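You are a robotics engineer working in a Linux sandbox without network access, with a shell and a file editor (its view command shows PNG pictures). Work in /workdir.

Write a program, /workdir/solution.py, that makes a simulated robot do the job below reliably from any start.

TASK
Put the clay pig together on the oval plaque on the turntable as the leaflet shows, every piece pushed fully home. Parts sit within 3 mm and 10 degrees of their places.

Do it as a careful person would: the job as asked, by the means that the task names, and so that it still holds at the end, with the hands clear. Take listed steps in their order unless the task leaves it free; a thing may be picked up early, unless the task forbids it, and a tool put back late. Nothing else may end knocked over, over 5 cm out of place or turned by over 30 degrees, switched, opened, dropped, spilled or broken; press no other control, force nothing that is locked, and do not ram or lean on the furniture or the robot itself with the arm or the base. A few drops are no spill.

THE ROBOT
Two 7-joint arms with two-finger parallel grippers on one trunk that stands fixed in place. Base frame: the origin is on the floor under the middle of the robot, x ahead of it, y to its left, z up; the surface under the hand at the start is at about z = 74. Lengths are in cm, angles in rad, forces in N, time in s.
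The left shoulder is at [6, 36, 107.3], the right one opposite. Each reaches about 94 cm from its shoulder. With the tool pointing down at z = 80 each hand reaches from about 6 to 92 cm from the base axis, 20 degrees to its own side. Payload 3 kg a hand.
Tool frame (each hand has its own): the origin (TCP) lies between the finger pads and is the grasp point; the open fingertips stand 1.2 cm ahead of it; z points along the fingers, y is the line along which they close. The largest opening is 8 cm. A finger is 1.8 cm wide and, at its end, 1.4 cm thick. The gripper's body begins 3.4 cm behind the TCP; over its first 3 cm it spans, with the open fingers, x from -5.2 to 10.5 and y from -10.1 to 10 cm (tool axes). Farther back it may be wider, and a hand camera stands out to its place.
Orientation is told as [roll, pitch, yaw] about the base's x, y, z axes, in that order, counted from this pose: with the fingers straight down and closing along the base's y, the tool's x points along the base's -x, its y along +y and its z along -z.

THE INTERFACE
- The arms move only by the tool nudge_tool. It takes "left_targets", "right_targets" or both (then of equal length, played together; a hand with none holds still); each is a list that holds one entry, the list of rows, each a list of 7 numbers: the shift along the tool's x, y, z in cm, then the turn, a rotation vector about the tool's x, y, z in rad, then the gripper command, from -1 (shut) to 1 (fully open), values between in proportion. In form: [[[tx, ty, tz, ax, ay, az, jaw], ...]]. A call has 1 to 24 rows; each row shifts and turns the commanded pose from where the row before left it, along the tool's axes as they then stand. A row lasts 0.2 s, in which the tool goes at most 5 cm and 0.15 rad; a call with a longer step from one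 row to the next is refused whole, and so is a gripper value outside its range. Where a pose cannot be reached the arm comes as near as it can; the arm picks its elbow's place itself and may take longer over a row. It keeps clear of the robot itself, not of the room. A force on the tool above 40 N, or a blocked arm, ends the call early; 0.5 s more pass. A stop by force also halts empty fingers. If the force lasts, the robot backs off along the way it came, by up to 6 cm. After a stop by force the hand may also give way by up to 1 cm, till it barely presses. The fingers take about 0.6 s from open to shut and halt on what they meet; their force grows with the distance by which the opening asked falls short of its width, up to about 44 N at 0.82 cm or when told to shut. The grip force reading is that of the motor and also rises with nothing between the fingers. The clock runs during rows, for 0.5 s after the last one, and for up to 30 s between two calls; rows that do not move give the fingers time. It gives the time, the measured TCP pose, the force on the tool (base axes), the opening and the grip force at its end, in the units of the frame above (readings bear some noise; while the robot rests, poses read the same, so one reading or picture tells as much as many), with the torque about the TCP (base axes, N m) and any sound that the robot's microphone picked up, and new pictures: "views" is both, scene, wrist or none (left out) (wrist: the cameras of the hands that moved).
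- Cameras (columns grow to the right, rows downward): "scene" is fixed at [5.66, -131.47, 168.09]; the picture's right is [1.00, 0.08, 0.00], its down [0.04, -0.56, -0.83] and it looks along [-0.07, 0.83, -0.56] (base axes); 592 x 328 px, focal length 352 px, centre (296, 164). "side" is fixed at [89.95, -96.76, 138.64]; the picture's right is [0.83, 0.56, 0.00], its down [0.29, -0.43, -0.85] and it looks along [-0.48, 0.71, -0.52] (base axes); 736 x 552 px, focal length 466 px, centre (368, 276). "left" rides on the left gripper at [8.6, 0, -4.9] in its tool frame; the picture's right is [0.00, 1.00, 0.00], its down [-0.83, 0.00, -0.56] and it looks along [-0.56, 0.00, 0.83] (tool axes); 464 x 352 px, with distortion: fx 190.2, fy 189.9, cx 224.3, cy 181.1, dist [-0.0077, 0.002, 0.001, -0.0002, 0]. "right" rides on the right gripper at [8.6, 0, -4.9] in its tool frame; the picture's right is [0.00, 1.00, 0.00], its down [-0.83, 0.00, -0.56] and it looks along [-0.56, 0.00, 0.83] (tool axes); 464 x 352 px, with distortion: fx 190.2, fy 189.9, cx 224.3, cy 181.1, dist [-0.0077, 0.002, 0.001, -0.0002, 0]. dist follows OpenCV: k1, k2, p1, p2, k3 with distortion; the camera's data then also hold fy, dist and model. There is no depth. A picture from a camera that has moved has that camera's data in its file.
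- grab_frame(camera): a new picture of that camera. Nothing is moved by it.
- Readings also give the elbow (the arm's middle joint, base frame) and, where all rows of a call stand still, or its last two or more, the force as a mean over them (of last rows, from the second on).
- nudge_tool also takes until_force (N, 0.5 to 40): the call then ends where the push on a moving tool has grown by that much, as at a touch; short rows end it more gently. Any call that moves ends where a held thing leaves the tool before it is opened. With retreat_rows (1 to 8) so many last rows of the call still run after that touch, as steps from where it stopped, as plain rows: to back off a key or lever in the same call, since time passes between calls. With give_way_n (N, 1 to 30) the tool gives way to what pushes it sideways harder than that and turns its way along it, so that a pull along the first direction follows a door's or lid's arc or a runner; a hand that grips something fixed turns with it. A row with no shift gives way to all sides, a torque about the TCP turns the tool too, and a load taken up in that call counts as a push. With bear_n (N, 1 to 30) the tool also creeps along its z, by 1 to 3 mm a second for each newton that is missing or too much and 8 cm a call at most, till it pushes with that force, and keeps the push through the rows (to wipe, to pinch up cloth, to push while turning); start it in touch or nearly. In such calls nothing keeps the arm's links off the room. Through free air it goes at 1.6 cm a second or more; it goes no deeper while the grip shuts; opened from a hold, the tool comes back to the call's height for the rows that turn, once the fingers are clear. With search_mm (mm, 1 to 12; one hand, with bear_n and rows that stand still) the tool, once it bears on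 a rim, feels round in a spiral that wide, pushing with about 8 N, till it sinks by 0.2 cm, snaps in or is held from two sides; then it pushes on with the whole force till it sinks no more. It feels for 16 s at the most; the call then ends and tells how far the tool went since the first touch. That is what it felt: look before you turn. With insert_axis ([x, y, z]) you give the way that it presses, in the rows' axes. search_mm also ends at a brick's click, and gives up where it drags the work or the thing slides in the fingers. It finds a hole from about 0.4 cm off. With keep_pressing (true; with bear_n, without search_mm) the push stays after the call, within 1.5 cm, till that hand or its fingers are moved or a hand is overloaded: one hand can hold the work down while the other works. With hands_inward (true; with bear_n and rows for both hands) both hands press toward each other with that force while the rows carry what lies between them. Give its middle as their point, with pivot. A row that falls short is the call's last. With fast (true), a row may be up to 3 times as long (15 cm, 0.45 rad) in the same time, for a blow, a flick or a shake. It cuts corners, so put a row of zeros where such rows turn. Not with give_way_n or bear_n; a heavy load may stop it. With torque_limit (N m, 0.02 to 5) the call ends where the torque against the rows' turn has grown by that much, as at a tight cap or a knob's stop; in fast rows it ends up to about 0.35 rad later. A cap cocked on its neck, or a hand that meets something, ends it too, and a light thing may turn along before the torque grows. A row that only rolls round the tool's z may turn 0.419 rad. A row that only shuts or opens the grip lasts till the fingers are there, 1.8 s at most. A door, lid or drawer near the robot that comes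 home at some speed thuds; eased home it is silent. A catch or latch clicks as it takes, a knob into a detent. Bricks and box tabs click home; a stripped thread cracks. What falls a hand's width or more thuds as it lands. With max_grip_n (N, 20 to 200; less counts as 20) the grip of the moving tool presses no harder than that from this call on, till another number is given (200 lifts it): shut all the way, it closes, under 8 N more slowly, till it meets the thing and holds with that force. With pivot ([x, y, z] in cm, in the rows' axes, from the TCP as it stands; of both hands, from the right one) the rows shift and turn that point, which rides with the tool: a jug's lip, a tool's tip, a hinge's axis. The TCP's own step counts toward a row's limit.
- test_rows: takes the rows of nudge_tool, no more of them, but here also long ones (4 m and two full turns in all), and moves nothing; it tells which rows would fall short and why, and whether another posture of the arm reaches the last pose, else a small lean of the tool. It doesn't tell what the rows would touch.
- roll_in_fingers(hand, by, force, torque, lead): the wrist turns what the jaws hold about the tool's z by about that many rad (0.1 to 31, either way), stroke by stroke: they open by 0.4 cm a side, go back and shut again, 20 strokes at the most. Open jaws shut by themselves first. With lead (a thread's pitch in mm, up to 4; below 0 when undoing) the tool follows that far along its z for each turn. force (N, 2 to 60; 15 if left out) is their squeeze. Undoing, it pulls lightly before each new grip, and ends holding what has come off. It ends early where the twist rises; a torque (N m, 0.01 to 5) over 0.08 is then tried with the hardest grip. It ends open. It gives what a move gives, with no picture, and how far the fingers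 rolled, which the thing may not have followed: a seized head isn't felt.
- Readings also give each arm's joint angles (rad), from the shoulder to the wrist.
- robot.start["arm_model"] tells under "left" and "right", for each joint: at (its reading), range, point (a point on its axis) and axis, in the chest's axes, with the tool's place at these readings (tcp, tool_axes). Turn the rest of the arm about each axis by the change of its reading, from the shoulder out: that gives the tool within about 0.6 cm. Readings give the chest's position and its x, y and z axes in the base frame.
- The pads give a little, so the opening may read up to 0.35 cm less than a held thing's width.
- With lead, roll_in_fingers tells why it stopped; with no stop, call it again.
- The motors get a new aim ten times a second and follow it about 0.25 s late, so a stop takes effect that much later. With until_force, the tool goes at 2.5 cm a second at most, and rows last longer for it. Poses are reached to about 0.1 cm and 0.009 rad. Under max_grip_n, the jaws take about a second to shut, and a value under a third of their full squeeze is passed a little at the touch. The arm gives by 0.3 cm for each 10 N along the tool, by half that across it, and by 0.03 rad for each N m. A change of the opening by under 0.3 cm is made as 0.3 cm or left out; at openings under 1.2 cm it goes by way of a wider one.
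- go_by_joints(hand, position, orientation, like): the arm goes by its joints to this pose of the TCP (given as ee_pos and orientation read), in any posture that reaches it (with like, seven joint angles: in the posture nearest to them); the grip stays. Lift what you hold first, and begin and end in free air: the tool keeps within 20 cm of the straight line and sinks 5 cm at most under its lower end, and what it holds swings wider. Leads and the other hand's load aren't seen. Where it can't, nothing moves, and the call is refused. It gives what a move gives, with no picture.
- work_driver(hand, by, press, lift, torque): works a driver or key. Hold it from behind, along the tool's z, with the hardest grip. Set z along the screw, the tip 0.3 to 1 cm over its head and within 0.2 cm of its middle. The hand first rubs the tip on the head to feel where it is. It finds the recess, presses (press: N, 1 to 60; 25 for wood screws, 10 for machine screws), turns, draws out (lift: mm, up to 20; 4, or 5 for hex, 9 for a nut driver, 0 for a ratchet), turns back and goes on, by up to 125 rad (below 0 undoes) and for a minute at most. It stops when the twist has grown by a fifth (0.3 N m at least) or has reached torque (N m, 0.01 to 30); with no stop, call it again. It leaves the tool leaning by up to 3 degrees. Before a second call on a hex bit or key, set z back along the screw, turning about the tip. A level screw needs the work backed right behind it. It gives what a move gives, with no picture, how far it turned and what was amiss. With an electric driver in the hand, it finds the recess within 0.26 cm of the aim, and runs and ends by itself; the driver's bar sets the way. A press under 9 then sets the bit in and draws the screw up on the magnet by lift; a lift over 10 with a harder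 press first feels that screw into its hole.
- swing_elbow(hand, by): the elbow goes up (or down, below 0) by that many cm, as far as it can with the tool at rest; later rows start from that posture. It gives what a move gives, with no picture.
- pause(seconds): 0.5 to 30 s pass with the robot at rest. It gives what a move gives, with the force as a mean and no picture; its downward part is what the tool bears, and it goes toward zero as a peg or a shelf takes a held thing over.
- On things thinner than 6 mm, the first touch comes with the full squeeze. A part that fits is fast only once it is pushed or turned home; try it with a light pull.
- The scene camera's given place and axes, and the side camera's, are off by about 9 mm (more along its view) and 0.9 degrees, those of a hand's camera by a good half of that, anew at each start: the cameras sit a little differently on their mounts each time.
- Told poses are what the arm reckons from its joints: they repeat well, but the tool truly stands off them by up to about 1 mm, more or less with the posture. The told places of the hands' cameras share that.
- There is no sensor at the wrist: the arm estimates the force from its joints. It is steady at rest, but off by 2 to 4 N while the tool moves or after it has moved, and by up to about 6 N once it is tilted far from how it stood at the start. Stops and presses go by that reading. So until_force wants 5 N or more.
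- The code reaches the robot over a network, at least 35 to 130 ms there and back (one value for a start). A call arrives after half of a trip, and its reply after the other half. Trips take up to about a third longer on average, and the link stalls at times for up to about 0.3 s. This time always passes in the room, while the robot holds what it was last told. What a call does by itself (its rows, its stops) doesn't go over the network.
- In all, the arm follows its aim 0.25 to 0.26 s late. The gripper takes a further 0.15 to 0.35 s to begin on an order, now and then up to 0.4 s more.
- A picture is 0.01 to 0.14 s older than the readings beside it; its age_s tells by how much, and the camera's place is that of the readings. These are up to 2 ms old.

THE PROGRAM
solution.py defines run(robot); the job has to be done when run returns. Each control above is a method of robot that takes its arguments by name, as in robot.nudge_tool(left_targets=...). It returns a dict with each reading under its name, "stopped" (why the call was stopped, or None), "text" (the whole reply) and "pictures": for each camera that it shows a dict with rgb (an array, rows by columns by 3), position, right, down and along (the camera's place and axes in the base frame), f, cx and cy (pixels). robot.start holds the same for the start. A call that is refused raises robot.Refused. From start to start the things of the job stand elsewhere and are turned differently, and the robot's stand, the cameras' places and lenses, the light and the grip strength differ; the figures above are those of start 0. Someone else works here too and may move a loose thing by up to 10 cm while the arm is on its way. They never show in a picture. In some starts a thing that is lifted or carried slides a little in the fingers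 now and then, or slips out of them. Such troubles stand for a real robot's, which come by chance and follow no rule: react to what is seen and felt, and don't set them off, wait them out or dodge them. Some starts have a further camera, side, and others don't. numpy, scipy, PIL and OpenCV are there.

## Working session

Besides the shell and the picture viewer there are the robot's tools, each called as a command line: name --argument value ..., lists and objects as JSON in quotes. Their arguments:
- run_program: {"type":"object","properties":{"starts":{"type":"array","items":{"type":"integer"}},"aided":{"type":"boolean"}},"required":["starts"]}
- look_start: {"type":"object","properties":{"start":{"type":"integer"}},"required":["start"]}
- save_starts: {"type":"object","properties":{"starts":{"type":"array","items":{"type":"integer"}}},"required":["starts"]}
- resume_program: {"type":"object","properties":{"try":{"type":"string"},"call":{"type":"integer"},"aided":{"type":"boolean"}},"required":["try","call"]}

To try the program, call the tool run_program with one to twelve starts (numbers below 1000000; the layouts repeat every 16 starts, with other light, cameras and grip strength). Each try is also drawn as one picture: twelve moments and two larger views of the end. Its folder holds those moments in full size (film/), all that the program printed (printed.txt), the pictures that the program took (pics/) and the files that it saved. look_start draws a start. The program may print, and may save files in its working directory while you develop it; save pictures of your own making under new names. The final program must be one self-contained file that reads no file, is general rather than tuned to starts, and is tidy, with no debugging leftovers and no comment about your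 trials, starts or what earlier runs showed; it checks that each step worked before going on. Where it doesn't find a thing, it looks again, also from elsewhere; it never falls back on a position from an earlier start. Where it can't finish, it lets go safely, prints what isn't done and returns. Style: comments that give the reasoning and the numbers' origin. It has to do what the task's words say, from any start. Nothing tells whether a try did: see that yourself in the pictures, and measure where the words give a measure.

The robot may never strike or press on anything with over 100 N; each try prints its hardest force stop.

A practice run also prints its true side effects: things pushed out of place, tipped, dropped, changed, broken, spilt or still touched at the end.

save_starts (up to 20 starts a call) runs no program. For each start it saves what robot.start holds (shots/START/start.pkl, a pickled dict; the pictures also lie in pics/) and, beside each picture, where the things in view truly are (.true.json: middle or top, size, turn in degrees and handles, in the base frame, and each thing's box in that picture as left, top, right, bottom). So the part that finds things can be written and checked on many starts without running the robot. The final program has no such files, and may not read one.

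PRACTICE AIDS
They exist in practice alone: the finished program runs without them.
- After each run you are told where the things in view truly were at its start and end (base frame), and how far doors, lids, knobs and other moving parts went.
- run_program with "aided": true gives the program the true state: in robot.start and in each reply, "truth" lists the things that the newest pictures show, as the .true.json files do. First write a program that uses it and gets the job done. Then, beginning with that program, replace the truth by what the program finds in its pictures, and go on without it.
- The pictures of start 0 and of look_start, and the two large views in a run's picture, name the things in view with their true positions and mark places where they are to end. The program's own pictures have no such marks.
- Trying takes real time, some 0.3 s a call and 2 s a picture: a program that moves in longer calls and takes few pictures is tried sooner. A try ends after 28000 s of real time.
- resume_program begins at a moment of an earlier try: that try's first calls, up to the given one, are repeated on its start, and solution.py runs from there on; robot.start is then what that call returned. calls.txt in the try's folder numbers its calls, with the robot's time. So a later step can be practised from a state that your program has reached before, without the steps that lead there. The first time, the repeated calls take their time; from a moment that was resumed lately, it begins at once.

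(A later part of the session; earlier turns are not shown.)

```bash
cd /workdir; cat src/k_find.py src/m_job.py
```

```text
# ----------------------------------------------------------------------------------------------
# Telling the loose parts. The pictures carve out the space that is filled with something of a
# part's colour; shapes are tried on each lump, fitted to the edges and judged by their pixels; and
# the kit's list decides between them.
# ----------------------------------------------------------------------------------------------
VOXEL = 0.3


def part_likeness(rgb):
    """How much pixels look like clay and like the red parts. Dust on the wood is half as grey."""
    _, warmth, redness = tones(rgb)
    red = step((redness - 0.14) / 0.05)
    return step((0.31 - warmth) / 0.07) * (1 - red), red


def carve(room, views, low, high, known=()):
    """For each voxel of the box between the corners how surely it is clay and how surely red."""
    axes = [np.arange(a, b, VOXEL) for a, b in zip(low, high)]
    points = grid(*axes).astype(np.float32)
    alive = np.flatnonzero(room.on_table(points) & (room.distance(points) > -0.3))
    sums = np.zeros((len(points), 4), np.float32)           # clay, red, weight, and pictures
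    for view in views:
        eye, rays = view.T[:3, 3], view.coarse_rays()
        blind = view.covered([room.turntable, room.leaflet, room.plaque] + room.built + list(known))
        sight = np.where(blind | (view.spread(room.meets_table(eye, rays)) < 0.9), 0,
                         view.spread(np.minimum(first_hits([room.block], eye, rays)[0], 200)))
        pixels = view.project(points[alive])
        clay, red, free = view.sample(pixels, np.dstack([*part_likeness(view.rgb), sight]).astype(np.float32)).T
        far = np.linalg.norm(points[alive] - eye, axis=1)
        seen = view.holds(pixels) & (free > far)
        sums[alive] += np.c_[clay, red, np.ones(len(far)), far / 25] * (seen * 25 / far)[:, None]
        alive = alive[sums[alive, 2] - sums[alive, :2].sum(1) < 0.9 + 0.3 * sums[alive, 2]]
    share = np.zeros((len(points), 2), np.float32)
    share[alive] = sums[alive, :2] / np.maximum(sums[alive, 2:3], 0.8) * (sums[alive, 3:] > 1.5)
    return share.reshape(*map(len, axes), 2)


class Patch:
    """The pixels of a picture round a spot, with their votes for each colour against bare wood."""

    def __init__(self, room, view, centre, radius, known=()):
        self.view, self.eye, scale = view, view.T[:3, 3], view.scale(centre)
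        rim = view.project(centre + ball(0, radius))
        stride = max(1.0, scale / 11)
        columns, rows = (np.arange(a, b, stride) for a, b in zip(np.maximum(rim.min(0), 1),
                                                                 np.minimum(rim.max(0), view.size - 2)))
        self.weight = 0
        if min(len(rows), len(columns)) < 5 or place(inverse(view.T), centre)[2] < 3:
            return
        pixels = grid(rows, columns)[:, ::-1]
        rays, rgb = view.rays(pixels), view.sample(pixels)
        distance, behind = first_hits(view.screens + room.furniture() + [room.plaque] + room.built + list(known),
                                      self.eye, rays)
        clear = (distance > np.linalg.norm(centre - self.eye) - 1) & np.isin(behind, ("", "wood"))
        off = np.linalg.norm(np.cross(centre - self.eye, rays), axis=1)
        clear &= (off < radius) & room.meets_table(self.eye, rays)
        light, warmth, _ = tones(rgb)
        clay, red = part_likeness(rgb)
        table = clear & (behind == "") & (warmth > 0.45)
        bright = step((light - np.median(light[table] if table.any() else light) - 0.16) / 0.07)
        size = int(scale / stride) | 1
        spot = cv2.morphologyEx(light.reshape(len(rows), -1).astype(np.float32), cv2.MORPH_BLACKHAT,
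                                cv2.getStructuringElement(cv2.MORPH_ELLIPSE, (size, size))).ravel()
        dark = step((spot - 0.35) / 0.12)
        # Dowels and holes are small, but they tell which way a part points: they count double.
        votes = {"clay": 2 * clay - 1 - 0.5 * dark * clay, "red": 2 * red - 1, "white": clay - 0.3,
                 "wood": 2 * (bright * (1 - clay - red) - 0.25) * (behind == "") - clay - red,
                 "dark": 3 * np.maximum(dark, 0.5 * (1 - clay - red)) - 1}
        area = (stride * np.linalg.norm(centre - self.eye) / view.focal[0]) ** 2 * (rays @ view.T[:3, 2]) ** 3
        self.rays, self.area = rays[clear], area[clear]
        self.votes = {colour: vote[clear] * self.area for colour, vote in votes.items()}
        self.share = self.area.sum() / (np.pi * radius ** 2)
        self.weight = min(scale, 14) ** 2 * (self.area[off[clear] < 1.0].sum() > 0.6)

    def judge(self, thing):
        """The votes that the thing gets, its area in sight and its whole area, in square cm."""
        colours = first_hits([thing], self.eye, self.rays)[1]
        return np.array([sum(vote[colours == colour].sum() for colour, vote in self.votes.items()),
                         self.area[colours != ""].sum()])


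def patches_at(room, views, centre, radius, known=(), most=5):
    near = sorted((view for view in views if view.holds(view.project(centre), -10)), key=lambda v: -v.scale(centre))
    patches = [patch for patch in (Patch(room, view, centre, radius, known) for view in near[:most + 2]) if patch.weight]
    return sorted(patches, key=lambda patch: -patch.weight * patch.share)[:most]


def verdict(thing, patches):
    """The votes for the thing as a mean over the patches, and as a share of all that it could get."""
    weights = np.array([patch.weight for patch in patches])
    votes, areas = np.array([patch.judge(thing) for patch in patches]).T
    whole = np.minimum(np.array([patch.share for patch in patches]) + 0.25, 1)
    return weights @ votes / (weights @ whole), weights @ votes / max(weights @ areas, 1e-6)


@functools.cache
def attitudes(kind):
    """Ways in which the kind may lie, as poses with its middle over the origin and its lowest point
    at z = 0; which of them are usual; and points inside it and in a shell round it."""
    size, solids = KINDS[kind], [solid for solid in SHAPES[kind] if solid.colour != "dark"]
    tilts = sorted({0, 30, 60, 90, 120, 150, 180} | set(size.tilts))
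    rolls = (0, 45, 90, 135) if size.width != size.depth else (0,)
    yaw, tilt, roll = np.array([(yaw, tilt, roll) for tilt in tilts for roll in rolls for yaw in range(0, 360, 15)
                                if 0 < tilt < 180 or (roll == 0 and yaw < (180 if len(rolls) > 1 else 1))]).T
    rot = about(2, yaw * DEG) @ about(0, tilt * DEG) @ about(2, roll * DEG)
    at = -rot @ solids[0].middle
    at[:, 2] = -(rot[:, 2] @ np.concatenate([solid.points for solid in solids]).T).min(1)
    points = np.random.default_rng(0).uniform(-1, 1, (2500, 3)) * (solids[0].radius + 0.6) + solids[0].middle
    depth = solids[0].outside(points)
    probes = np.r_[points[depth < -0.1][:40], points[(depth > 0.15) & (depth < 0.6)][:40]]
    return pose(rot, at), np.isin(tilt, size.tilts) & (roll == 0), probes


def guesses(room, kind, filled, low, seed, most=3):
    """The best few ways, with axes well apart, to lay the kind into the filled voxels at the seed."""
    poses, usual, probes = attitudes(kind)
    floors = np.unique([room.floor(seed, inset) for inset in (-1.2, 0, 1.2)])
    shifts = grid(*[np.arange(-2, 3) * VOXEL] * 2, floors) + [*seed[:2], 0]
    strides = np.array(filled.strides) // filled.itemsize
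    offsets, bases = ((np.rint(p / VOXEL) @ strides).astype(np.int32) for p in (place(poses, probes), shifts - low))
    match = np.stack([filled.take(offsets + base, mode="clip") @ np.repeat([0.025, -0.01], 40) for base in bases], 1)
    score, out = match.max(1) + 0.1 * usual, []
    while len(out) < most and score.max() > max([0.3] + [best - 0.2 for best, _, _ in out]):
        i = score.argmax()
        out.append((score[i], thing_at(kind, shifted(poses[i], shifts[match[i].argmax()])), usual[i]))
        score[(angle_between(poses[:, :3, 2], poses[i, :3, 2]) < 50 * DEG) & (usual <= usual[i])] = 0
    return out


def lies_as_usual(thing):
    size, (across, _, up) = KINDS[thing.kind], thing.T[2, :3]
    return (min(abs(np.arccos(np.clip(up, -1, 1)) / DEG - np.array(size.tilts))) < 3
            and (size.width == size.depth or abs(across) < 0.05))


def resting_belief(usual):
    return belief((0.5, 0.5, 0.004), (0.003, 0.003, 0.3)) if usual else belief((0.5, 0.5, 0.1), 0.2)


def turn_to_marks(thing, views, any_way):
    """Turns a rounded part about its axis, or any way, till its dark marks lie on dark spots."""
    marks = np.array([solid.middle for solid in thing.solids if solid.colour == "dark"])
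    centre = thing.solids[0].middle
    turns = about(2, np.arange(0, 360, 6) * DEG)
    if any_way:
        turns = np.r_[turns, Rotation.random(12000, random_state=0).as_matrix()]
    poses = thing.T @ pose(turns, centre - turns @ centre)
    points, score = place(poses, marks), np.zeros(len(poses))
    for view in views:
        size = int(view.scale(middle(thing)) * 1.3) | 1
        spots = cv2.morphologyEx(tones(view.rgb)[0], cv2.MORPH_BLACKHAT, np.ones((size, size), np.uint8))
        spots = cv2.GaussianBlur(np.minimum(spots, 0.8), (0, 0), size / 7)
        facing = np.sum(unit(points - middle(thing)) * unit(view.T[:3, 3] - points), -1)
        score += ((view.sample(view.project(points), spots) - 0.15) * np.clip(2 * facing - 0.5, 0, 1)).sum(1)
    thing.T = poses[score.argmax()]


def tokens(thing):
    """Where a trotter's cleft may be and a snout's nostrils are, and which way those spots face."""
    points, normals = ([(0, -1.65, 1.1), (0, 1.65, 1.1)], [-EY, EY]) if thing.kind == "trotter" else ([1.5 * EZ], [EZ])
    return place(thing.T, points), np.array(normals) @ thing.T[:3, :3].T


def read_tokens(thing, views, others):
    """Turns a trotter to its cleft and a snout to its nostrils. Tells whether the pictures show them."""
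    points, normals = tokens(thing)
    plain = [(view, end) for view in views for end in np.flatnonzero(
        (np.sum(unit(view.T[:3, 3] - points) * normals, 1) > 0.5) & (view.scale(points) > 7.5)
        & view.holds(view.project(points), 8) & unhidden(view.T, points, view.screens + others))]
    if plain and thing.kind == "snout":
        turn_to_marks(thing, [view for view, _ in plain], False)
    elif plain:
        # The cleft is a dark line under 1 mm wide that runs up the middle of one end.
        x, z = grid(np.arange(-10, 11) * 0.05, np.linspace(0.75, 1.45, 8)).T
        y = TROTTER_STRETCH * np.sqrt((1.225 - 0.4 * (z - 0.95) ** 2) ** 2 - x ** 2)
        votes = 0
        for view, end in plain:
            across = tones(view.sample(view.project(np.c_[x, (2 * end - 1) * y, z], thing.T)))[0].reshape(21, -1).mean(1)
            dip = np.max(np.minimum(across[:-8], across[8:]) - across[4:-4])
            votes += (1 - 2 * end) * np.clip(dip - 0.17, -0.12, 0.25)     # it is 0.3 to 0.8 deep, shading under 0.1
        thing.T = thing.T @ pose(about(2, np.pi * (votes < 0)))
    return bool(plain)


def silhouette(thing, view):
    return cv2.convexHull(view.project(thing.solids[0].points, thing.T).astype(np.float32))


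def explained(spots, thing, views):
    """Which of the spots lie before, in or behind the thing in most of the pictures."""
    count = np.zeros(len(spots))
    for view in views:
        mask, ring = np.zeros(view.size[::-1], np.uint8), silhouette(thing, view).round().astype(np.int32)
        cv2.polylines(cv2.fillConvexPoly(mask, ring, 1), [ring], True, 1, int(0.7 * view.scale(middle(thing))) + 1)
        count += view.sample(view.project(spots), mask)
    return count > 0.55 * len(views)


@dataclass
class Candidate:
    thing: Thing
    score: float
    views: list

    def overlap(self, second):
        """The share of its pixels that the second one claims as well."""
        rings = [(silhouette(self.thing, view), silhouette(second.thing, view)) for view in self.views]
        return np.mean([cv2.intersectConvexConvex(a, b)[0] / max(cv2.contourArea(a), 1) for a, b in rings])


def try_shapes(room, rough, patches):
    """Fits the rough guesses at one spot, and returns the best candidate of each kind."""
    views, best = [patch.view for patch in patches], {}
    for _, thing, usual in sorted(rough, key=lambda guess: -guess[0] * guess[1].solids[0].radius):
        if np.pi * thing.solids[0].radius ** 2 < 0.5 * max([0] + [found.score for found in best.values()]):
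            continue
        fit([thing], views, [room.turntable, room.block], [resting_belief(usual)], (4, 2))
        if thing.kind in ("body", "head", "snout") or (thing.kind in ("trotter", "apple") and not usual):
            turn_to_marks(thing, views, not usual and thing.kind != "snout")
            fit([thing], views, [room.turntable, room.block], [resting_belief(usual)], (2.5, 1.5))
        score, quality = verdict(thing, patches)
        score *= 1 if usual else 0.95
        if quality > 0.3 and (thing.kind not in best or score > best[thing.kind].score):
            best[thing.kind] = Candidate(thing, score, views)
    return list(best.values())


def recognise(room, views, wanted, low, high, known=()):
    """Finds parts of the wanted kinds (a list, with repeats) in the box between the corners."""
    share, found = carve(room, views, low, high, known), []
    for channel, colour in enumerate(("clay", "red")):
        kinds = [kind for kind in dict.fromkeys(wanted) if SHAPES[kind][0].colour == colour]
        filled = step((share[..., channel] - 0.62) / 0.15)
        smooth = ndimage.gaussian_filter(filled, 0.45 / VOXEL)
        spots = low + VOXEL * np.argwhere(smooth > 0.25)
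        heights = (smooth + 0.3 * ndimage.distance_transform_edt(smooth > 0.5, VOXEL))[smooth > 0.25]
        heights *= spots[:, 2] < room.floor(spots, -1) + 3.1        # no part has its middle higher
        while kinds and np.any(heights > 0.25):
            seed = spots[heights.argmax()]
            heights[np.linalg.norm(spots - seed, axis=1) < 1.0] = 0
            rough = [guess for kind in kinds for guess in guesses(room, kind, filled, low, seed)]
            large = any(KINDS[thing.kind].width > 4 for _, thing, _ in rough)
            patches = patches_at(room, views, seed, 4.6 if large else 3.6, known) if rough else []
            tried = try_shapes(room, rough, patches) if patches else []
            if tried:
                best = max(tried, key=lambda candidate: candidate.score)
                heights[explained(spots, best.thing, best.views)] = 0
                found += tried
    if not found:
        return []
    rows = [[candidate.thing.kind == kind for candidate in found] for kind in KINDS]
    rows += [[candidate is a or candidate is b for candidate in found] for a, b in itertools.combinations(found, 2)
             if SHAPES[a.thing.kind][0].colour == SHAPES[b.thing.kind][0].colour
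             and np.linalg.norm(middle(a.thing) - middle(b.thing)) < 10 and max(a.overlap(b), b.overlap(a)) > 0.4]
    limits = [wanted.count(kind) for kind in KINDS] + [1] * (len(rows) - len(KINDS))
    chosen = optimize.milp([-candidate.score for candidate in found], integrality=1, bounds=optimize.Bounds(0, 1),
                           constraints=optimize.LinearConstraint(np.array(rows, float), ub=limits)).x
    return [candidate.thing for candidate, taken in zip(found, chosen) if taken > 0.5]
# ----------------------------------------------------------------------------------------------
# Knowing where things are
# ----------------------------------------------------------------------------------------------
ON_A_TOP = belief((2, 2, 0.01), (0.001, 0.001, 0.1))
LEAFLET_BELIEF = belief((2, 2, 0.2), (0.01, 0.02, 0.1))
GOOD_FIT = 0.45             # the share of a part's outline that lies on edges where it really is
LYING_MOVES = [(0, 0, 0, 0, 0, a * DEG) for a in (15, -15)]


class Lookout:
    def __init__(self, rig):
        self.rig, self.eyes = rig, Eyes(rig)

    def find_furniture(self):
        views = self.eyes.first
        turntable = thing_at("turntable", find_turntable(views)[0])
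        block, leaflet, plaque = (thing_at(kind, find(views, turntable)[0]) for kind, find in
                                  (("block", find_block), ("leaflet", find_leaflet), ("plaque", find_plaque)))
        self.eyes.calibrate(views, [turntable, block, leaflet], [belief((2, 2, 0.03), 0.002), ON_A_TOP, LEAFLET_BELIEF],
                            [], (6, 3, 1.5))
        self.room = self.rig.room = Room(turntable, block, leaflet, plaque)

    def floor_cells(self):
        """Points just over the table wherever a part can lie and be got at."""
        cells = grid(np.arange(TABLE_FRONT + 2, 24, 2.5), np.arange(-47.5, 48, 2.5), [BOARD_Z + 0.7])
        cells[:, :2] += self.room.centre
        cells[:, 2] = self.room.floor(cells) + 0.7
        return cells[(self.room.beyond_plate(cells) > -1.5) & (self.room.distance(cells) > 0)]

    def survey(self):
        """Pictures of the whole table, each hand taking its own side."""
        cells, views = self.floor_cells(), []
        for hand in HANDS:
            side = self.rig.arms[hand].side
            foci = grid([-11, 0, 13], side * np.array([3, 18, 34]), [BOARD_Z]) + np.r_[self.room.centre, 0]
            self.rig.park(other(hand))
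            self.eyes.study(hand, cells[side * (cells[:, 1] - self.room.centre[1]) > -1], views, [23], 12.3, foci=foci,
                            floor=PLATE_Z + 2)
        return views

    def settle_furniture(self, views):
        room = self.room
        fixed = [belief((2, 2, 0.01), 0.001), ON_A_TOP]
        self.eyes.calibrate(views, [room.turntable, room.block], fixed, [room.leaflet], (10, 6, 3))
        room.plaque.T = find_plaque(views, room.turntable)[0]
        self.eyes.calibrate(views, [room.turntable, room.block, room.plaque], fixed + [ON_A_TOP], [room.leaflet],
                            (4, 2, 1.5))
        room.centre = room.turntable.T[:2, 3].copy()
        fit([room.leaflet], views, [room.turntable, room.plaque], [LEAFLET_BELIEF], (6, 3, 2))

    def missing(self):
        kinds = [kind for kind, _, _ in STEPS]
        for thing in self.room.built + self.room.loose + [load for load in self.rig.load.values() if load]:
            kinds.remove(thing.kind)
        return kinds

    def find_parts(self, views, centre=None, radius=None):
        """Adds those of the missing parts that the pictures show, round the centre or anywhere."""
        room = self.room
        low, high = (room.centre + (TABLE_FRONT, TABLE_END), room.centre + (27, 52)) if centre is None else (
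            centre[:2] - radius, centre[:2] + radius)
        room.loose += recognise(room, views, self.missing(), np.r_[low, TABLE_Z - 0.2], np.r_[high, 82], list(room.loose))

    def nearer_hand(self, point):
        return min(HANDS, key=lambda hand: np.linalg.norm(self.rig.arms[hand].shoulder - point))

    def look(self, points, *how, **options):
        """Pictures of the points by the nearer hand or, if that one gets none, by the other."""
        views, first = [], self.nearer_hand(points.mean(0))
        for hand in (first, other(first)):
            if not views:
                self.rig.park(other(hand))
                self.eyes.study(hand, points, views, *how, **options)
        return views

    def search(self, centre, radius):
        """Looks for missing parts round the centre."""
        cells = self.floor_cells()
        cells = cells[np.linalg.norm((cells - centre)[:, :2], axis=1) < radius]
        views = self.look(cells, [16 + radius / 2], 13, most=4, floor=PLATE_Z) if len(cells) else []
        if len(views) > 1:
            self.find_parts(views, centre, radius + 3)

    def beside(self, part):
        return [thing for thing in self.room.furniture() + self.room.things() if thing is not part]

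    def match(self, part, views):
        """Fits a loose part to pictures. The ways in which it usually lies have a start on the others."""
        usual = lies_as_usual(part)
        share, count = refit(part, views, self.beside(part), resting_belief(usual), LYING_MOVES)
        return share - 0.06 * (not usual), count

    def confirm(self, part, views):
        """A part that is not there any more is struck off."""
        share, count = self.match(part, views)
        if share < GOOD_FIT and count > 25:
            self.room.loose.remove(part)
            raise Setback(f"the {part.kind} is not where it was seen", middle(part))

    def inspect(self, part):
        """A close look at a loose part from two sides, or from more if it does not look as expected."""
        room, centre, views = self.room, middle(part), []
        hand, points = self.nearer_hand(centre), place(part.T, part.solids[0].points[::29])
        distances = np.array([12, 16]) + 1.5 * part.solids[0].radius
        self.rig.park(other(hand))
        self.eyes.study(hand, points, views, distances, 14.5, [part], most=2)
        if self.match(part, views)[0] < 0.66:
            self.eyes.study(hand, points, views, distances, 17, [part], most=2)
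            room.loose.remove(part)
            rivals = recognise(room, views, [part.kind], centre - (4, 4, 3), centre + 4, list(room.loose))
            part.T = max([part] + rivals, key=lambda rival: self.match(rival, views)[0]).T
            room.loose.append(part)
        if part.kind in ("trotter", "snout"):
            if not read_tokens(part, views, self.beside(part)):
                points, normals = tokens(part)
                self.eyes.study(hand, points, views, distances, 8, [part], normals, centre[None], 1, pitches=LOW_PITCHES)
                read_tokens(part, views, self.beside(part))
        self.confirm(part, views)
```

```bash
cd /workdir; cat src/n_work.py
```

```text
# ----------------------------------------------------------------------------------------------
# Handling the parts
# ----------------------------------------------------------------------------------------------
TOUCH = 8                   # N: twice what the force reading may be off while the tool moves
STEADY_MOUNTS = belief(0.08, 0.003)     # what is left after calibration: the arms' own 1 mm
ON_THE_PLATE = belief((0.5, 0.5, 0.002), (0.0005, 0.0005, 0.05))
SLIDES = [(x, 0, z, 0, a * DEG, 0) for x, z, a in ((0, 0.5, 0), (0.5, 0, 0), (-0.5, 0, 0), (0, -0.5, 0),
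                                                   (0, 0, 20), (0, 0, -20))]
HOME = 0.06                 # a part that stands off its seat by less needs no further push
SAG = 7 * DEG               # of a part whose dowel sits sideways in its hole, which is 0.6 mm wider
TRIES = 30                  # moves and looks that one step may take


def roll_of(T):
    return np.arctan2(T[1, 0] - T[0, 1], T[0, 0] + T[1, 1])


def turned_like(goal, part):
    """The goal, turned about its axis as near to the part's pose as the part's symmetry allows."""
    roll, turns = roll_of(inverse(goal) @ part.T), KINDS[part.kind].turns
    return goal @ pose(about(2, np.round(roll * turns / (2 * np.pi)) * 2 * np.pi / turns if turns else roll))


def is_upright(goal):
    return goal[2, 2] > 0.98


class Job(Lookout):
    def __init__(self, rig):
        super().__init__(rig)
        self.seated = {}            # the part on each finished step's seat
        self.inspected = []         # the loose parts that have been looked at closely
        self.lost_near = None       # where a part has to be looked for
        self.pig_moved = False
        self.regrip = False         # the held part has to be put down and taken anew
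        self.slid = False           # the turntable has been slid aside for a part that still lies there

    def host(self, index):
        return next(thing for thing in [self.room.plaque] + self.room.built if thing.kind == STEPS[index][1])

    def goal(self, index):
        return self.host(index).T @ STEPS[index][2]

    def holder(self):
        return next((hand for hand in HANDS if self.rig.load[hand]), None)

    def held(self, hand):
        """The hand's load where it now is."""
        load = self.rig.load[hand]
        return thing_at(load.kind, self.rig.tool(hand) @ load.T)

    def loads(self):
        return [self.held(hand) for hand in HANDS if self.rig.load[hand]]

    # Picking up and putting down

    def fetch(self, plan):
        """Picks a loose part up, and finds how it lies in the fingers."""
        rig, hand, part, reach = self.rig, plan.hand, plan.part, plan.pick
        rig.park(other(hand))
        rig.jaws(hand, reach.opening)
        rig.approach(hand, reach)
        grip, seen = inverse(part.T) @ reach.T, part.T
        self.confirm(part, [self.eyes.take(hand)])
        if np.linalg.norm(middle(part) - place(seen, part.solids[0].middle)) > 0.3:
            self.inspected = [thing for thing in self.inspected if thing is not part]
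            raise Setback(f"the {part.kind} has moved a little")
        part.T = seen
        landed = rig.glide(hand, reach.T, pace=1, until_force=TOUCH)
        if landed:
            rig.jaws(hand, 0)
        self.room.loose.remove(part)
        if not landed or abs(rig.gap(hand) + 0.1 - plan.width) > 0.4:
            rig.jaws(hand, reach.opening)
            rig.glide(hand, reach.entry)
            raise Setback(f"the grip on the {part.kind} failed", middle(part))
        # The fingers draw it to the middle between them, but leave it where it was along them.
        rig.load[hand] = thing_at(part.kind, inverse(rig.tool(hand)) @ part.T)
        rig.load[hand].T[1, 3] = inverse(grip)[1, 3]
        rig.glide(hand, reach.entry, pace=1.5)
        self.slid = False
        self.gauge_load(hand, [self.eyes.take(hand)], 0.1)

    def still_holds(self, hand):
        if self.rig.gap(hand) < 0.5:
            part, self.rig.load[hand] = self.held(hand), None
            raise Setback(f"the {part.kind} slipped out", middle(part))

    def gauge_load(self, hand, views, doubt):
        """Finds how the part lies in the fingers. Doubt scales how far it may be off from what is known;
        it is free to be far off only where that explains the pictures clearly better: then it has slid."""
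        self.still_holds(hand)
        rig, part, slid = self.rig, self.held(hand), self.held(hand)
        axes, others = rig.tool(hand)[:3, :3], self.beside(part)
        share, _ = refit(part, views, others, belief((0.06, 0.03, 0.06), (0.015, 0.02, 0.03), axes) / doubt ** 2)
        if share < 0.65 and refit(slid, views, others, belief((0.15, 0.03, 0.15), (0.03, 0.1, 0.06), axes),
                                  SLIDES @ np.kron(np.eye(2), axes).T)[0] > max(share + 0.15, 0.55):
            part = slid
        if doubt >= 1 and part.kind in ("trotter", "snout") and read_tokens(part, views, others):
            refit(part, views, others, belief(0.03, (0.01, 0.01, 0.1), part.T[:3, :3]))
        rig.load[hand].T = inverse(rig.tool(hand)) @ part.T

    def release(self, hand, away):
        """Opens the fingers, wider where there is room, and draws the hand back to that pose."""
        rig = self.rig
        room = self.room.clearance(blend(rig.tool(hand), away, np.linspace(0, 1, 5)), rig.gap(hand) + 2 * LET_GO)
        rig.jaws(hand, rig.gap(hand) + LET_GO * (2 if room.min() > 0.3 else 1))
        rig.load[hand], self.regrip = None, False
        rig.glide(hand, away, pace=1.5)

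    def lay_down(self, hand, reach=None):
        """Puts the held part down on a free spot, and returns where."""
        rig, load = self.rig, self.rig.load[hand]
        if not reach:
            rot = tippings(load.kind, rig.tool(hand)[None], load.T[None], rig.gap(hand) + LET_GO)[0][0]
            reach = find_rest(rig, hand, self.held(hand), load.T, rot, rig.gap(hand) + LET_GO)
        if not reach:
            raise Setback(f"there is no place for the {load.kind}")
        rig.approach(hand, reach)
        self.gauge_load(hand, [self.eyes.take(hand)], 0.1)
        part = self.held(hand)
        lowest = min(place(part.T, skin(part))[:, 2].min(), place(rig.tool(hand), gripper_skin(reach.opening))[:, 2].min())
        rig.glide(hand, shifted(rig.aim[hand], (self.room.floor(middle(part)) - lowest) * EZ), pace=1, until_force=TOUCH)
        spot = middle(self.held(hand))
        self.release(hand, reach.entry)
        return spot

    # Seating

    def gauge_seat(self, views, index):
        """Where the seat is. The plaque lies loose on a plate that spins, so it is fitted anew each time,
        with all that is on it; then body or head by itself, which has 3 degrees of play on the rod."""
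        room, host, others = self.room, self.host(index), self.room.furniture() + self.loads()
        fit([room.plaque], views, others, [ON_THE_PLATE], (8, 4, 2), STEADY_MOUNTS, room.built)
        # Plaque, body and head fit nearly as well when turned; the apple and the rod stand out by colour.
        marks = [Thing("rod", room.plaque.solids[1:2], room.plaque.T)] if not room.built else room.built[1:2]
        for thing in marks:
            yes, no = colour_votes(thing, views, others + [t for t in room.things() if t is not thing], room.meets_table)
            if no > max(1.5 * yes, 40):
                self.pig_moved = True
                raise Setback("the pig is not where it was")
        if host is room.plaque:
            return self.goal(index)
        seen = thing_at(host.kind, host.T)
        fit([seen], views, others + [thing for thing in room.things() if thing is not host],
            [belief(0.05, (0.01, 0.01, 0.03))], (3, 1.5))
        host.T = host.T @ pose(about(2, roll_of(inverse(host.T) @ seen.T)))
        return seen.T @ STEPS[index][2]

    def gauge(self, hand, index, watchers, doubt=0.4):
        """The cameras measure the held part against its seat. Returns the seat, turned as the part is
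        where that makes no difference, and the part's pose in its frame."""
        self.still_holds(hand)
        views = [self.eyes.take(watcher) for watcher in watchers]
        goal = self.gauge_seat(views, index)
        self.gauge_load(hand, views, doubt)
        goal = turned_like(goal, self.held(hand))
        return goal, inverse(goal) @ self.held(hand).T

    def line_up(self, hand, index, watchers, goal, off, target):
        """Brings the held part to the target pose, in its seat's frame. The arm stops up to 1 mm off its
        aim, so the aim moves by what is missing; of the last 2 mm only by most, as the joints stick and slip."""
        rig = self.rig
        for _ in range(4):
            share = 0.7 if np.linalg.norm((off - target)[:3, 3]) < 0.2 else 1
            rig.glide(hand, goal @ blend(off, target, [share])[0] @ inverse(goal @ off) @ rig.aim[hand], pace=0.6,
                      until_force=TOUCH)
            goal, off = self.gauge(hand, index, watchers)
            if np.linalg.norm((off - target)[:2, 3]) < 0.085 and turn_between(off, target) < 3 * DEG:
                break
        return goal, off

    def slide_on(self, hand, index, watchers, goal, off, height):
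        """Moves the held part along its seat's axis to that height, and measures again."""
        rig = self.rig
        rig.glide(hand, shifted(rig.aim[hand], (height - off[2, 3]) * goal[:3, 2]), pace=0.5, until_force=TOUCH)
        return self.gauge(hand, index, watchers)

    def push_home(self, hand, index, watchers, goal, off):
        """Pushes till the part is home or gets no further. From the side, the pig gives way to less force
        than the arm can feel, so there it goes by short steps and only the pictures tell."""
        stride = 10 if is_upright(goal) else 0.45
        height = KINDS[STEPS[index][0]].stroke - min(stride, 0.7)
        for _ in range(6):
            before = off[2, 3]
            goal, off = self.slide_on(hand, index, watchers, goal, off, height)
            if off[2, 3] < HOME or before - off[2, 3] < min(0.35 * (before - height), 0.5):
                break
            height = max(off[2, 3] - stride, -HOME)
        return goal, off

    def seat(self, hand, index, reach):
        """Puts the held part on its seat while the other hand looks on from the side."""
        rig, kind, views = self.rig, STEPS[index][0], []
        stroke = KINDS[kind].stroke
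        rig.approach(hand, reach)
        self.still_holds(hand)
        points = place(self.goal(index), lathe([(0.3, 0.6), (stroke + 0.3, 0.6), (stroke + 1.5, 0.8)], sides=4))
        self.eyes.study(other(hand), points, views, np.array([19, 23, 28]) + stroke / 3, 18, most=1,
                        pitches=LOW_PITCHES, busy=reach.run[:-1])
        watchers = [hand] + [other(hand)] * len(views)
        goal, off = self.gauge(hand, index, watchers, 1)
        if turn_between(off, np.eye(4)) > 12 * DEG or np.linalg.norm(off[:2, 3]) > 0.8:
            raise Setback(f"the {kind} has shifted in the fingers")
        # A miss is most likely along the sight of the hand's own camera, so further tries begin that way.
        # They also lean by 1.5 degrees, which frees a part that binds on the rod.
        sight = unit((place(inverse(goal) @ rig.tool(hand), self.eyes.mounts[hand][:3, 3]) - off[:3, 3]) * (1, 1, 0))
        for aside in (0 * sight, 0 * sight, sight, -sight, np.cross(EZ, sight), np.cross(sight, EZ)):
            target = pose(turn(1.5 * DEG * np.cross(EZ, aside)), 0.17 * aside + (stroke + 0.4) * EZ)
            goal, off = self.push_home(hand, index, watchers, *self.line_up(hand, index, watchers, goal, off, target))
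            if off[2, 3] < 0.25 and np.linalg.norm(off[:2, 3]) < 0.5:
                return self.let_go(hand, index, watchers)
            goal, off = self.slide_on(hand, index, watchers, goal, off, stroke + 0.8)
        self.regrip = True
        raise Setback(f"the {kind} does not go home")

    def let_go(self, hand, index, watchers):
        rig, goal = self.rig, turned_like(self.goal(index), self.held(hand))
        part, pivot = thing_at(STEPS[index][0], goal), place(goal, -DOWEL / 2 * EZ)
        if not is_upright(goal):
            part.T = pose(turn(SAG * unit(np.cross(EZ, goal[:3, 2]))), pivot) @ shifted(goal, -pivot)
        self.release(hand, shifted(rig.aim[hand], (KINDS[part.kind].stroke + STAND_OFF) * goal[:3, 2]))
        self.seated[index] = part
        self.room.built.append(part)
        views = [self.eyes.take(watcher) for watcher in watchers]
        rig.park(other(hand))
        self.check(index, views)

    def check(self, index, views):
        """Makes sure that a part has stayed on its seat; if need be by looks at where it hides the hole."""
        room, part, goal = self.room, self.seated[index], self.goal(index)
        for distances in ((), (14, 18), (18, 23)):
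            if distances:
                more = self.look(place(goal, [0.3 * EZ]), distances, 14, [part], goal[None, :3, 2], most=1, pitches=LOW_PITCHES)
                fit([room.plaque], more, room.furniture(), [ON_THE_PLATE], (4, 2), riders=room.built)
                views = views + more
            yes, no = colour_votes(part, views, self.beside(part), room.meets_table)
            if yes > max(10, 2.5 * no):
                return
        if no > max(yes, 12):
            room.built.remove(self.seated.pop(index))
            raise Setback(f"the {part.kind} is not on its seat", middle(part))

    # The turntable

    def view_pig(self, hand):
        views = []
        self.eyes.study(hand, place(self.room.plaque.T, lathe([(2, 7), (9, 3.5)], sides=6)), views, [24, 30], 14, most=3)
        return views

    def find_pig(self, hand):
        """Finds the turntable and the pig again after a push, in which the plate may have spun."""
        room, views = self.room, self.view_pig(hand)
        fit([room.turntable], views, [room.leaflet, room.plaque] + room.built, [belief((2, 2, 0.01), 0.001)], (12, 6, 3))
        for moves in ([(0, 0, 0, 0, 0, a * DEG) for a in range(10, 360, 10)],
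                      grid([-1.2, 0, 1.2], [-1.2, 0, 1.2], [0], [0], [0], [0])):
            refit(room.plaque, views, room.furniture() + self.loads(), ON_THE_PLATE, moves, 0.6, room.built)
        self.pig_moved = False

    def push_turntable(self, by):
        rig, room = self.rig, self.room
        hand, reach = plan_push(rig, by) or (None, None)
        if not reach:
            raise Setback("the turntable cannot be pushed")
        rig.park(other(hand))
        rig.jaws(hand, PUSH_OPENING)
        rig.approach(hand, reach)
        if rig.glide(hand, reach.T, pace=1, until_force=TOUCH):
            rig.glide(hand, shifted(reach.T, by + PUSH_PLAY * unit(by)), pace=0.4)
            room.slide_turntable(max((rig.tool(hand) - reach.T)[:3, 3] @ unit(by) - PUSH_PLAY, 0) * unit(by))
        back = shifted(rig.aim[hand], -PUSH_PLAY * unit(by))
        rig.glide(hand, back, shifted(back, 4 * EZ))
        self.pig_moved = True
        self.find_pig(hand)

    def make_room(self, index, parts):
        """None of the parts can go to the goal with one grip: moves one of them, or what is in the way."""
        rig, room = self.rig, self.room
        plan = next(filter(None, (plan_shift(rig, part, self.goal(index)) for part in parts)), None)
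        if not plan:
            loose, room.loose = room.loose, parts[:1]
            hemmed_in, room.loose = plan_shift(rig, parts[0]), loose
            if not hemmed_in:
                by = plan_slide(rig, parts[0])
                if by is None:
                    raise Setback(f"the {parts[0].kind} cannot be got at")
                self.slid = True
                return self.push_turntable(by)
            near = sorted(loose, key=lambda thing: np.linalg.norm(middle(thing) - middle(parts[0])))[1:4]
            plan = next(filter(None, (plan_shift(rig, thing) for thing in near)), None)
            if not plan:
                raise Setback(f"the {parts[0].kind} is hemmed in")
        self.fetch(plan)
        self.search(self.lay_down(plan.hand, plan.seat), 4)

    # The whole job

    def advance(self, index):
        """Does the next thing that the step needs; after the last step, index is None."""
        rig, room, hand = self.rig, self.room, self.holder()
        if self.pig_moved:
            return self.find_pig(other(hand) if hand else HANDS[0])
        if self.lost_near is not None:
            near, self.lost_near = self.lost_near, None
            return self.search(near, 11)
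        if hand:
            wanted = index is not None and rig.load[hand].kind == STEPS[index][0] and not self.regrip
            reach = wanted and plan_seat(rig, hand, self.goal(index))
            return self.seat(hand, index, reach) if reach else self.search(self.lay_down(hand), 4)
        if not self.slid and np.linalg.norm(room.way_back()) > 2 and plan_push(rig, room.way_back()):
            return self.push_turntable(room.way_back())
        if index is None:
            return self.look_over()
        parts = [part for part in room.loose if part.kind == STEPS[index][0]]
        if not parts:
            return self.find_parts(self.survey())
        for part in parts:
            if part not in self.inspected:
                self.inspect(part)
                self.inspected.append(part)
        plans = list(filter(None, (plan_move(rig, part, self.goal(index)) for part in parts)))
        if plans:
            return self.fetch(min(plans, key=lambda plan: plan.cost))
        self.make_room(index, parts)

    def look_over(self):
        """A last look at the whole pig from both sides. True if all is in its place."""
        views = []
        for hand in HANDS:
            self.rig.park(other(hand))
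            views += self.view_pig(hand)
        fit([self.room.plaque], views, self.room.furniture(), [ON_THE_PLATE], (8, 4, 2), riders=self.room.built)
        for index, part in list(self.seated.items()):
            yes, no = colour_votes(part, views, self.beside(part), self.room.meets_table)
            if no > max(yes, 12):
                self.check(index, views)
        return True

    def undone(self):
        return [index for index in range(len(STEPS)) if index not in self.seated]

    def work(self):
        self.find_furniture()
        views = self.eyes.first + self.survey()
        self.settle_furniture(views)
        self.find_parts(views)
        tries = collections.Counter()
        while True:
            index = min(self.undone(), default=None)
            tries[index] += 1
            if tries[index] > TRIES:
                return
            if tries[index] % 12 == 0:      # something has been taken for what it is not: begin afresh
                self.room.loose.clear()
            try:
                if self.advance(index) is True:
                    return
            except Setback as setback:
                print(f"Step {len(self.seated) + 1}: {setback}.")
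                self.lost_near = setback.near if setback.near is not None else self.lost_near

    def finish(self):
        """Puts down what is still held and takes the hands clear."""
        for _ in range(3):
            with contextlib.suppress(Setback):
                if self.holder():
                    self.lay_down(self.holder())
                for hand in HANDS:
                    self.rig.park(hand)
                return
```

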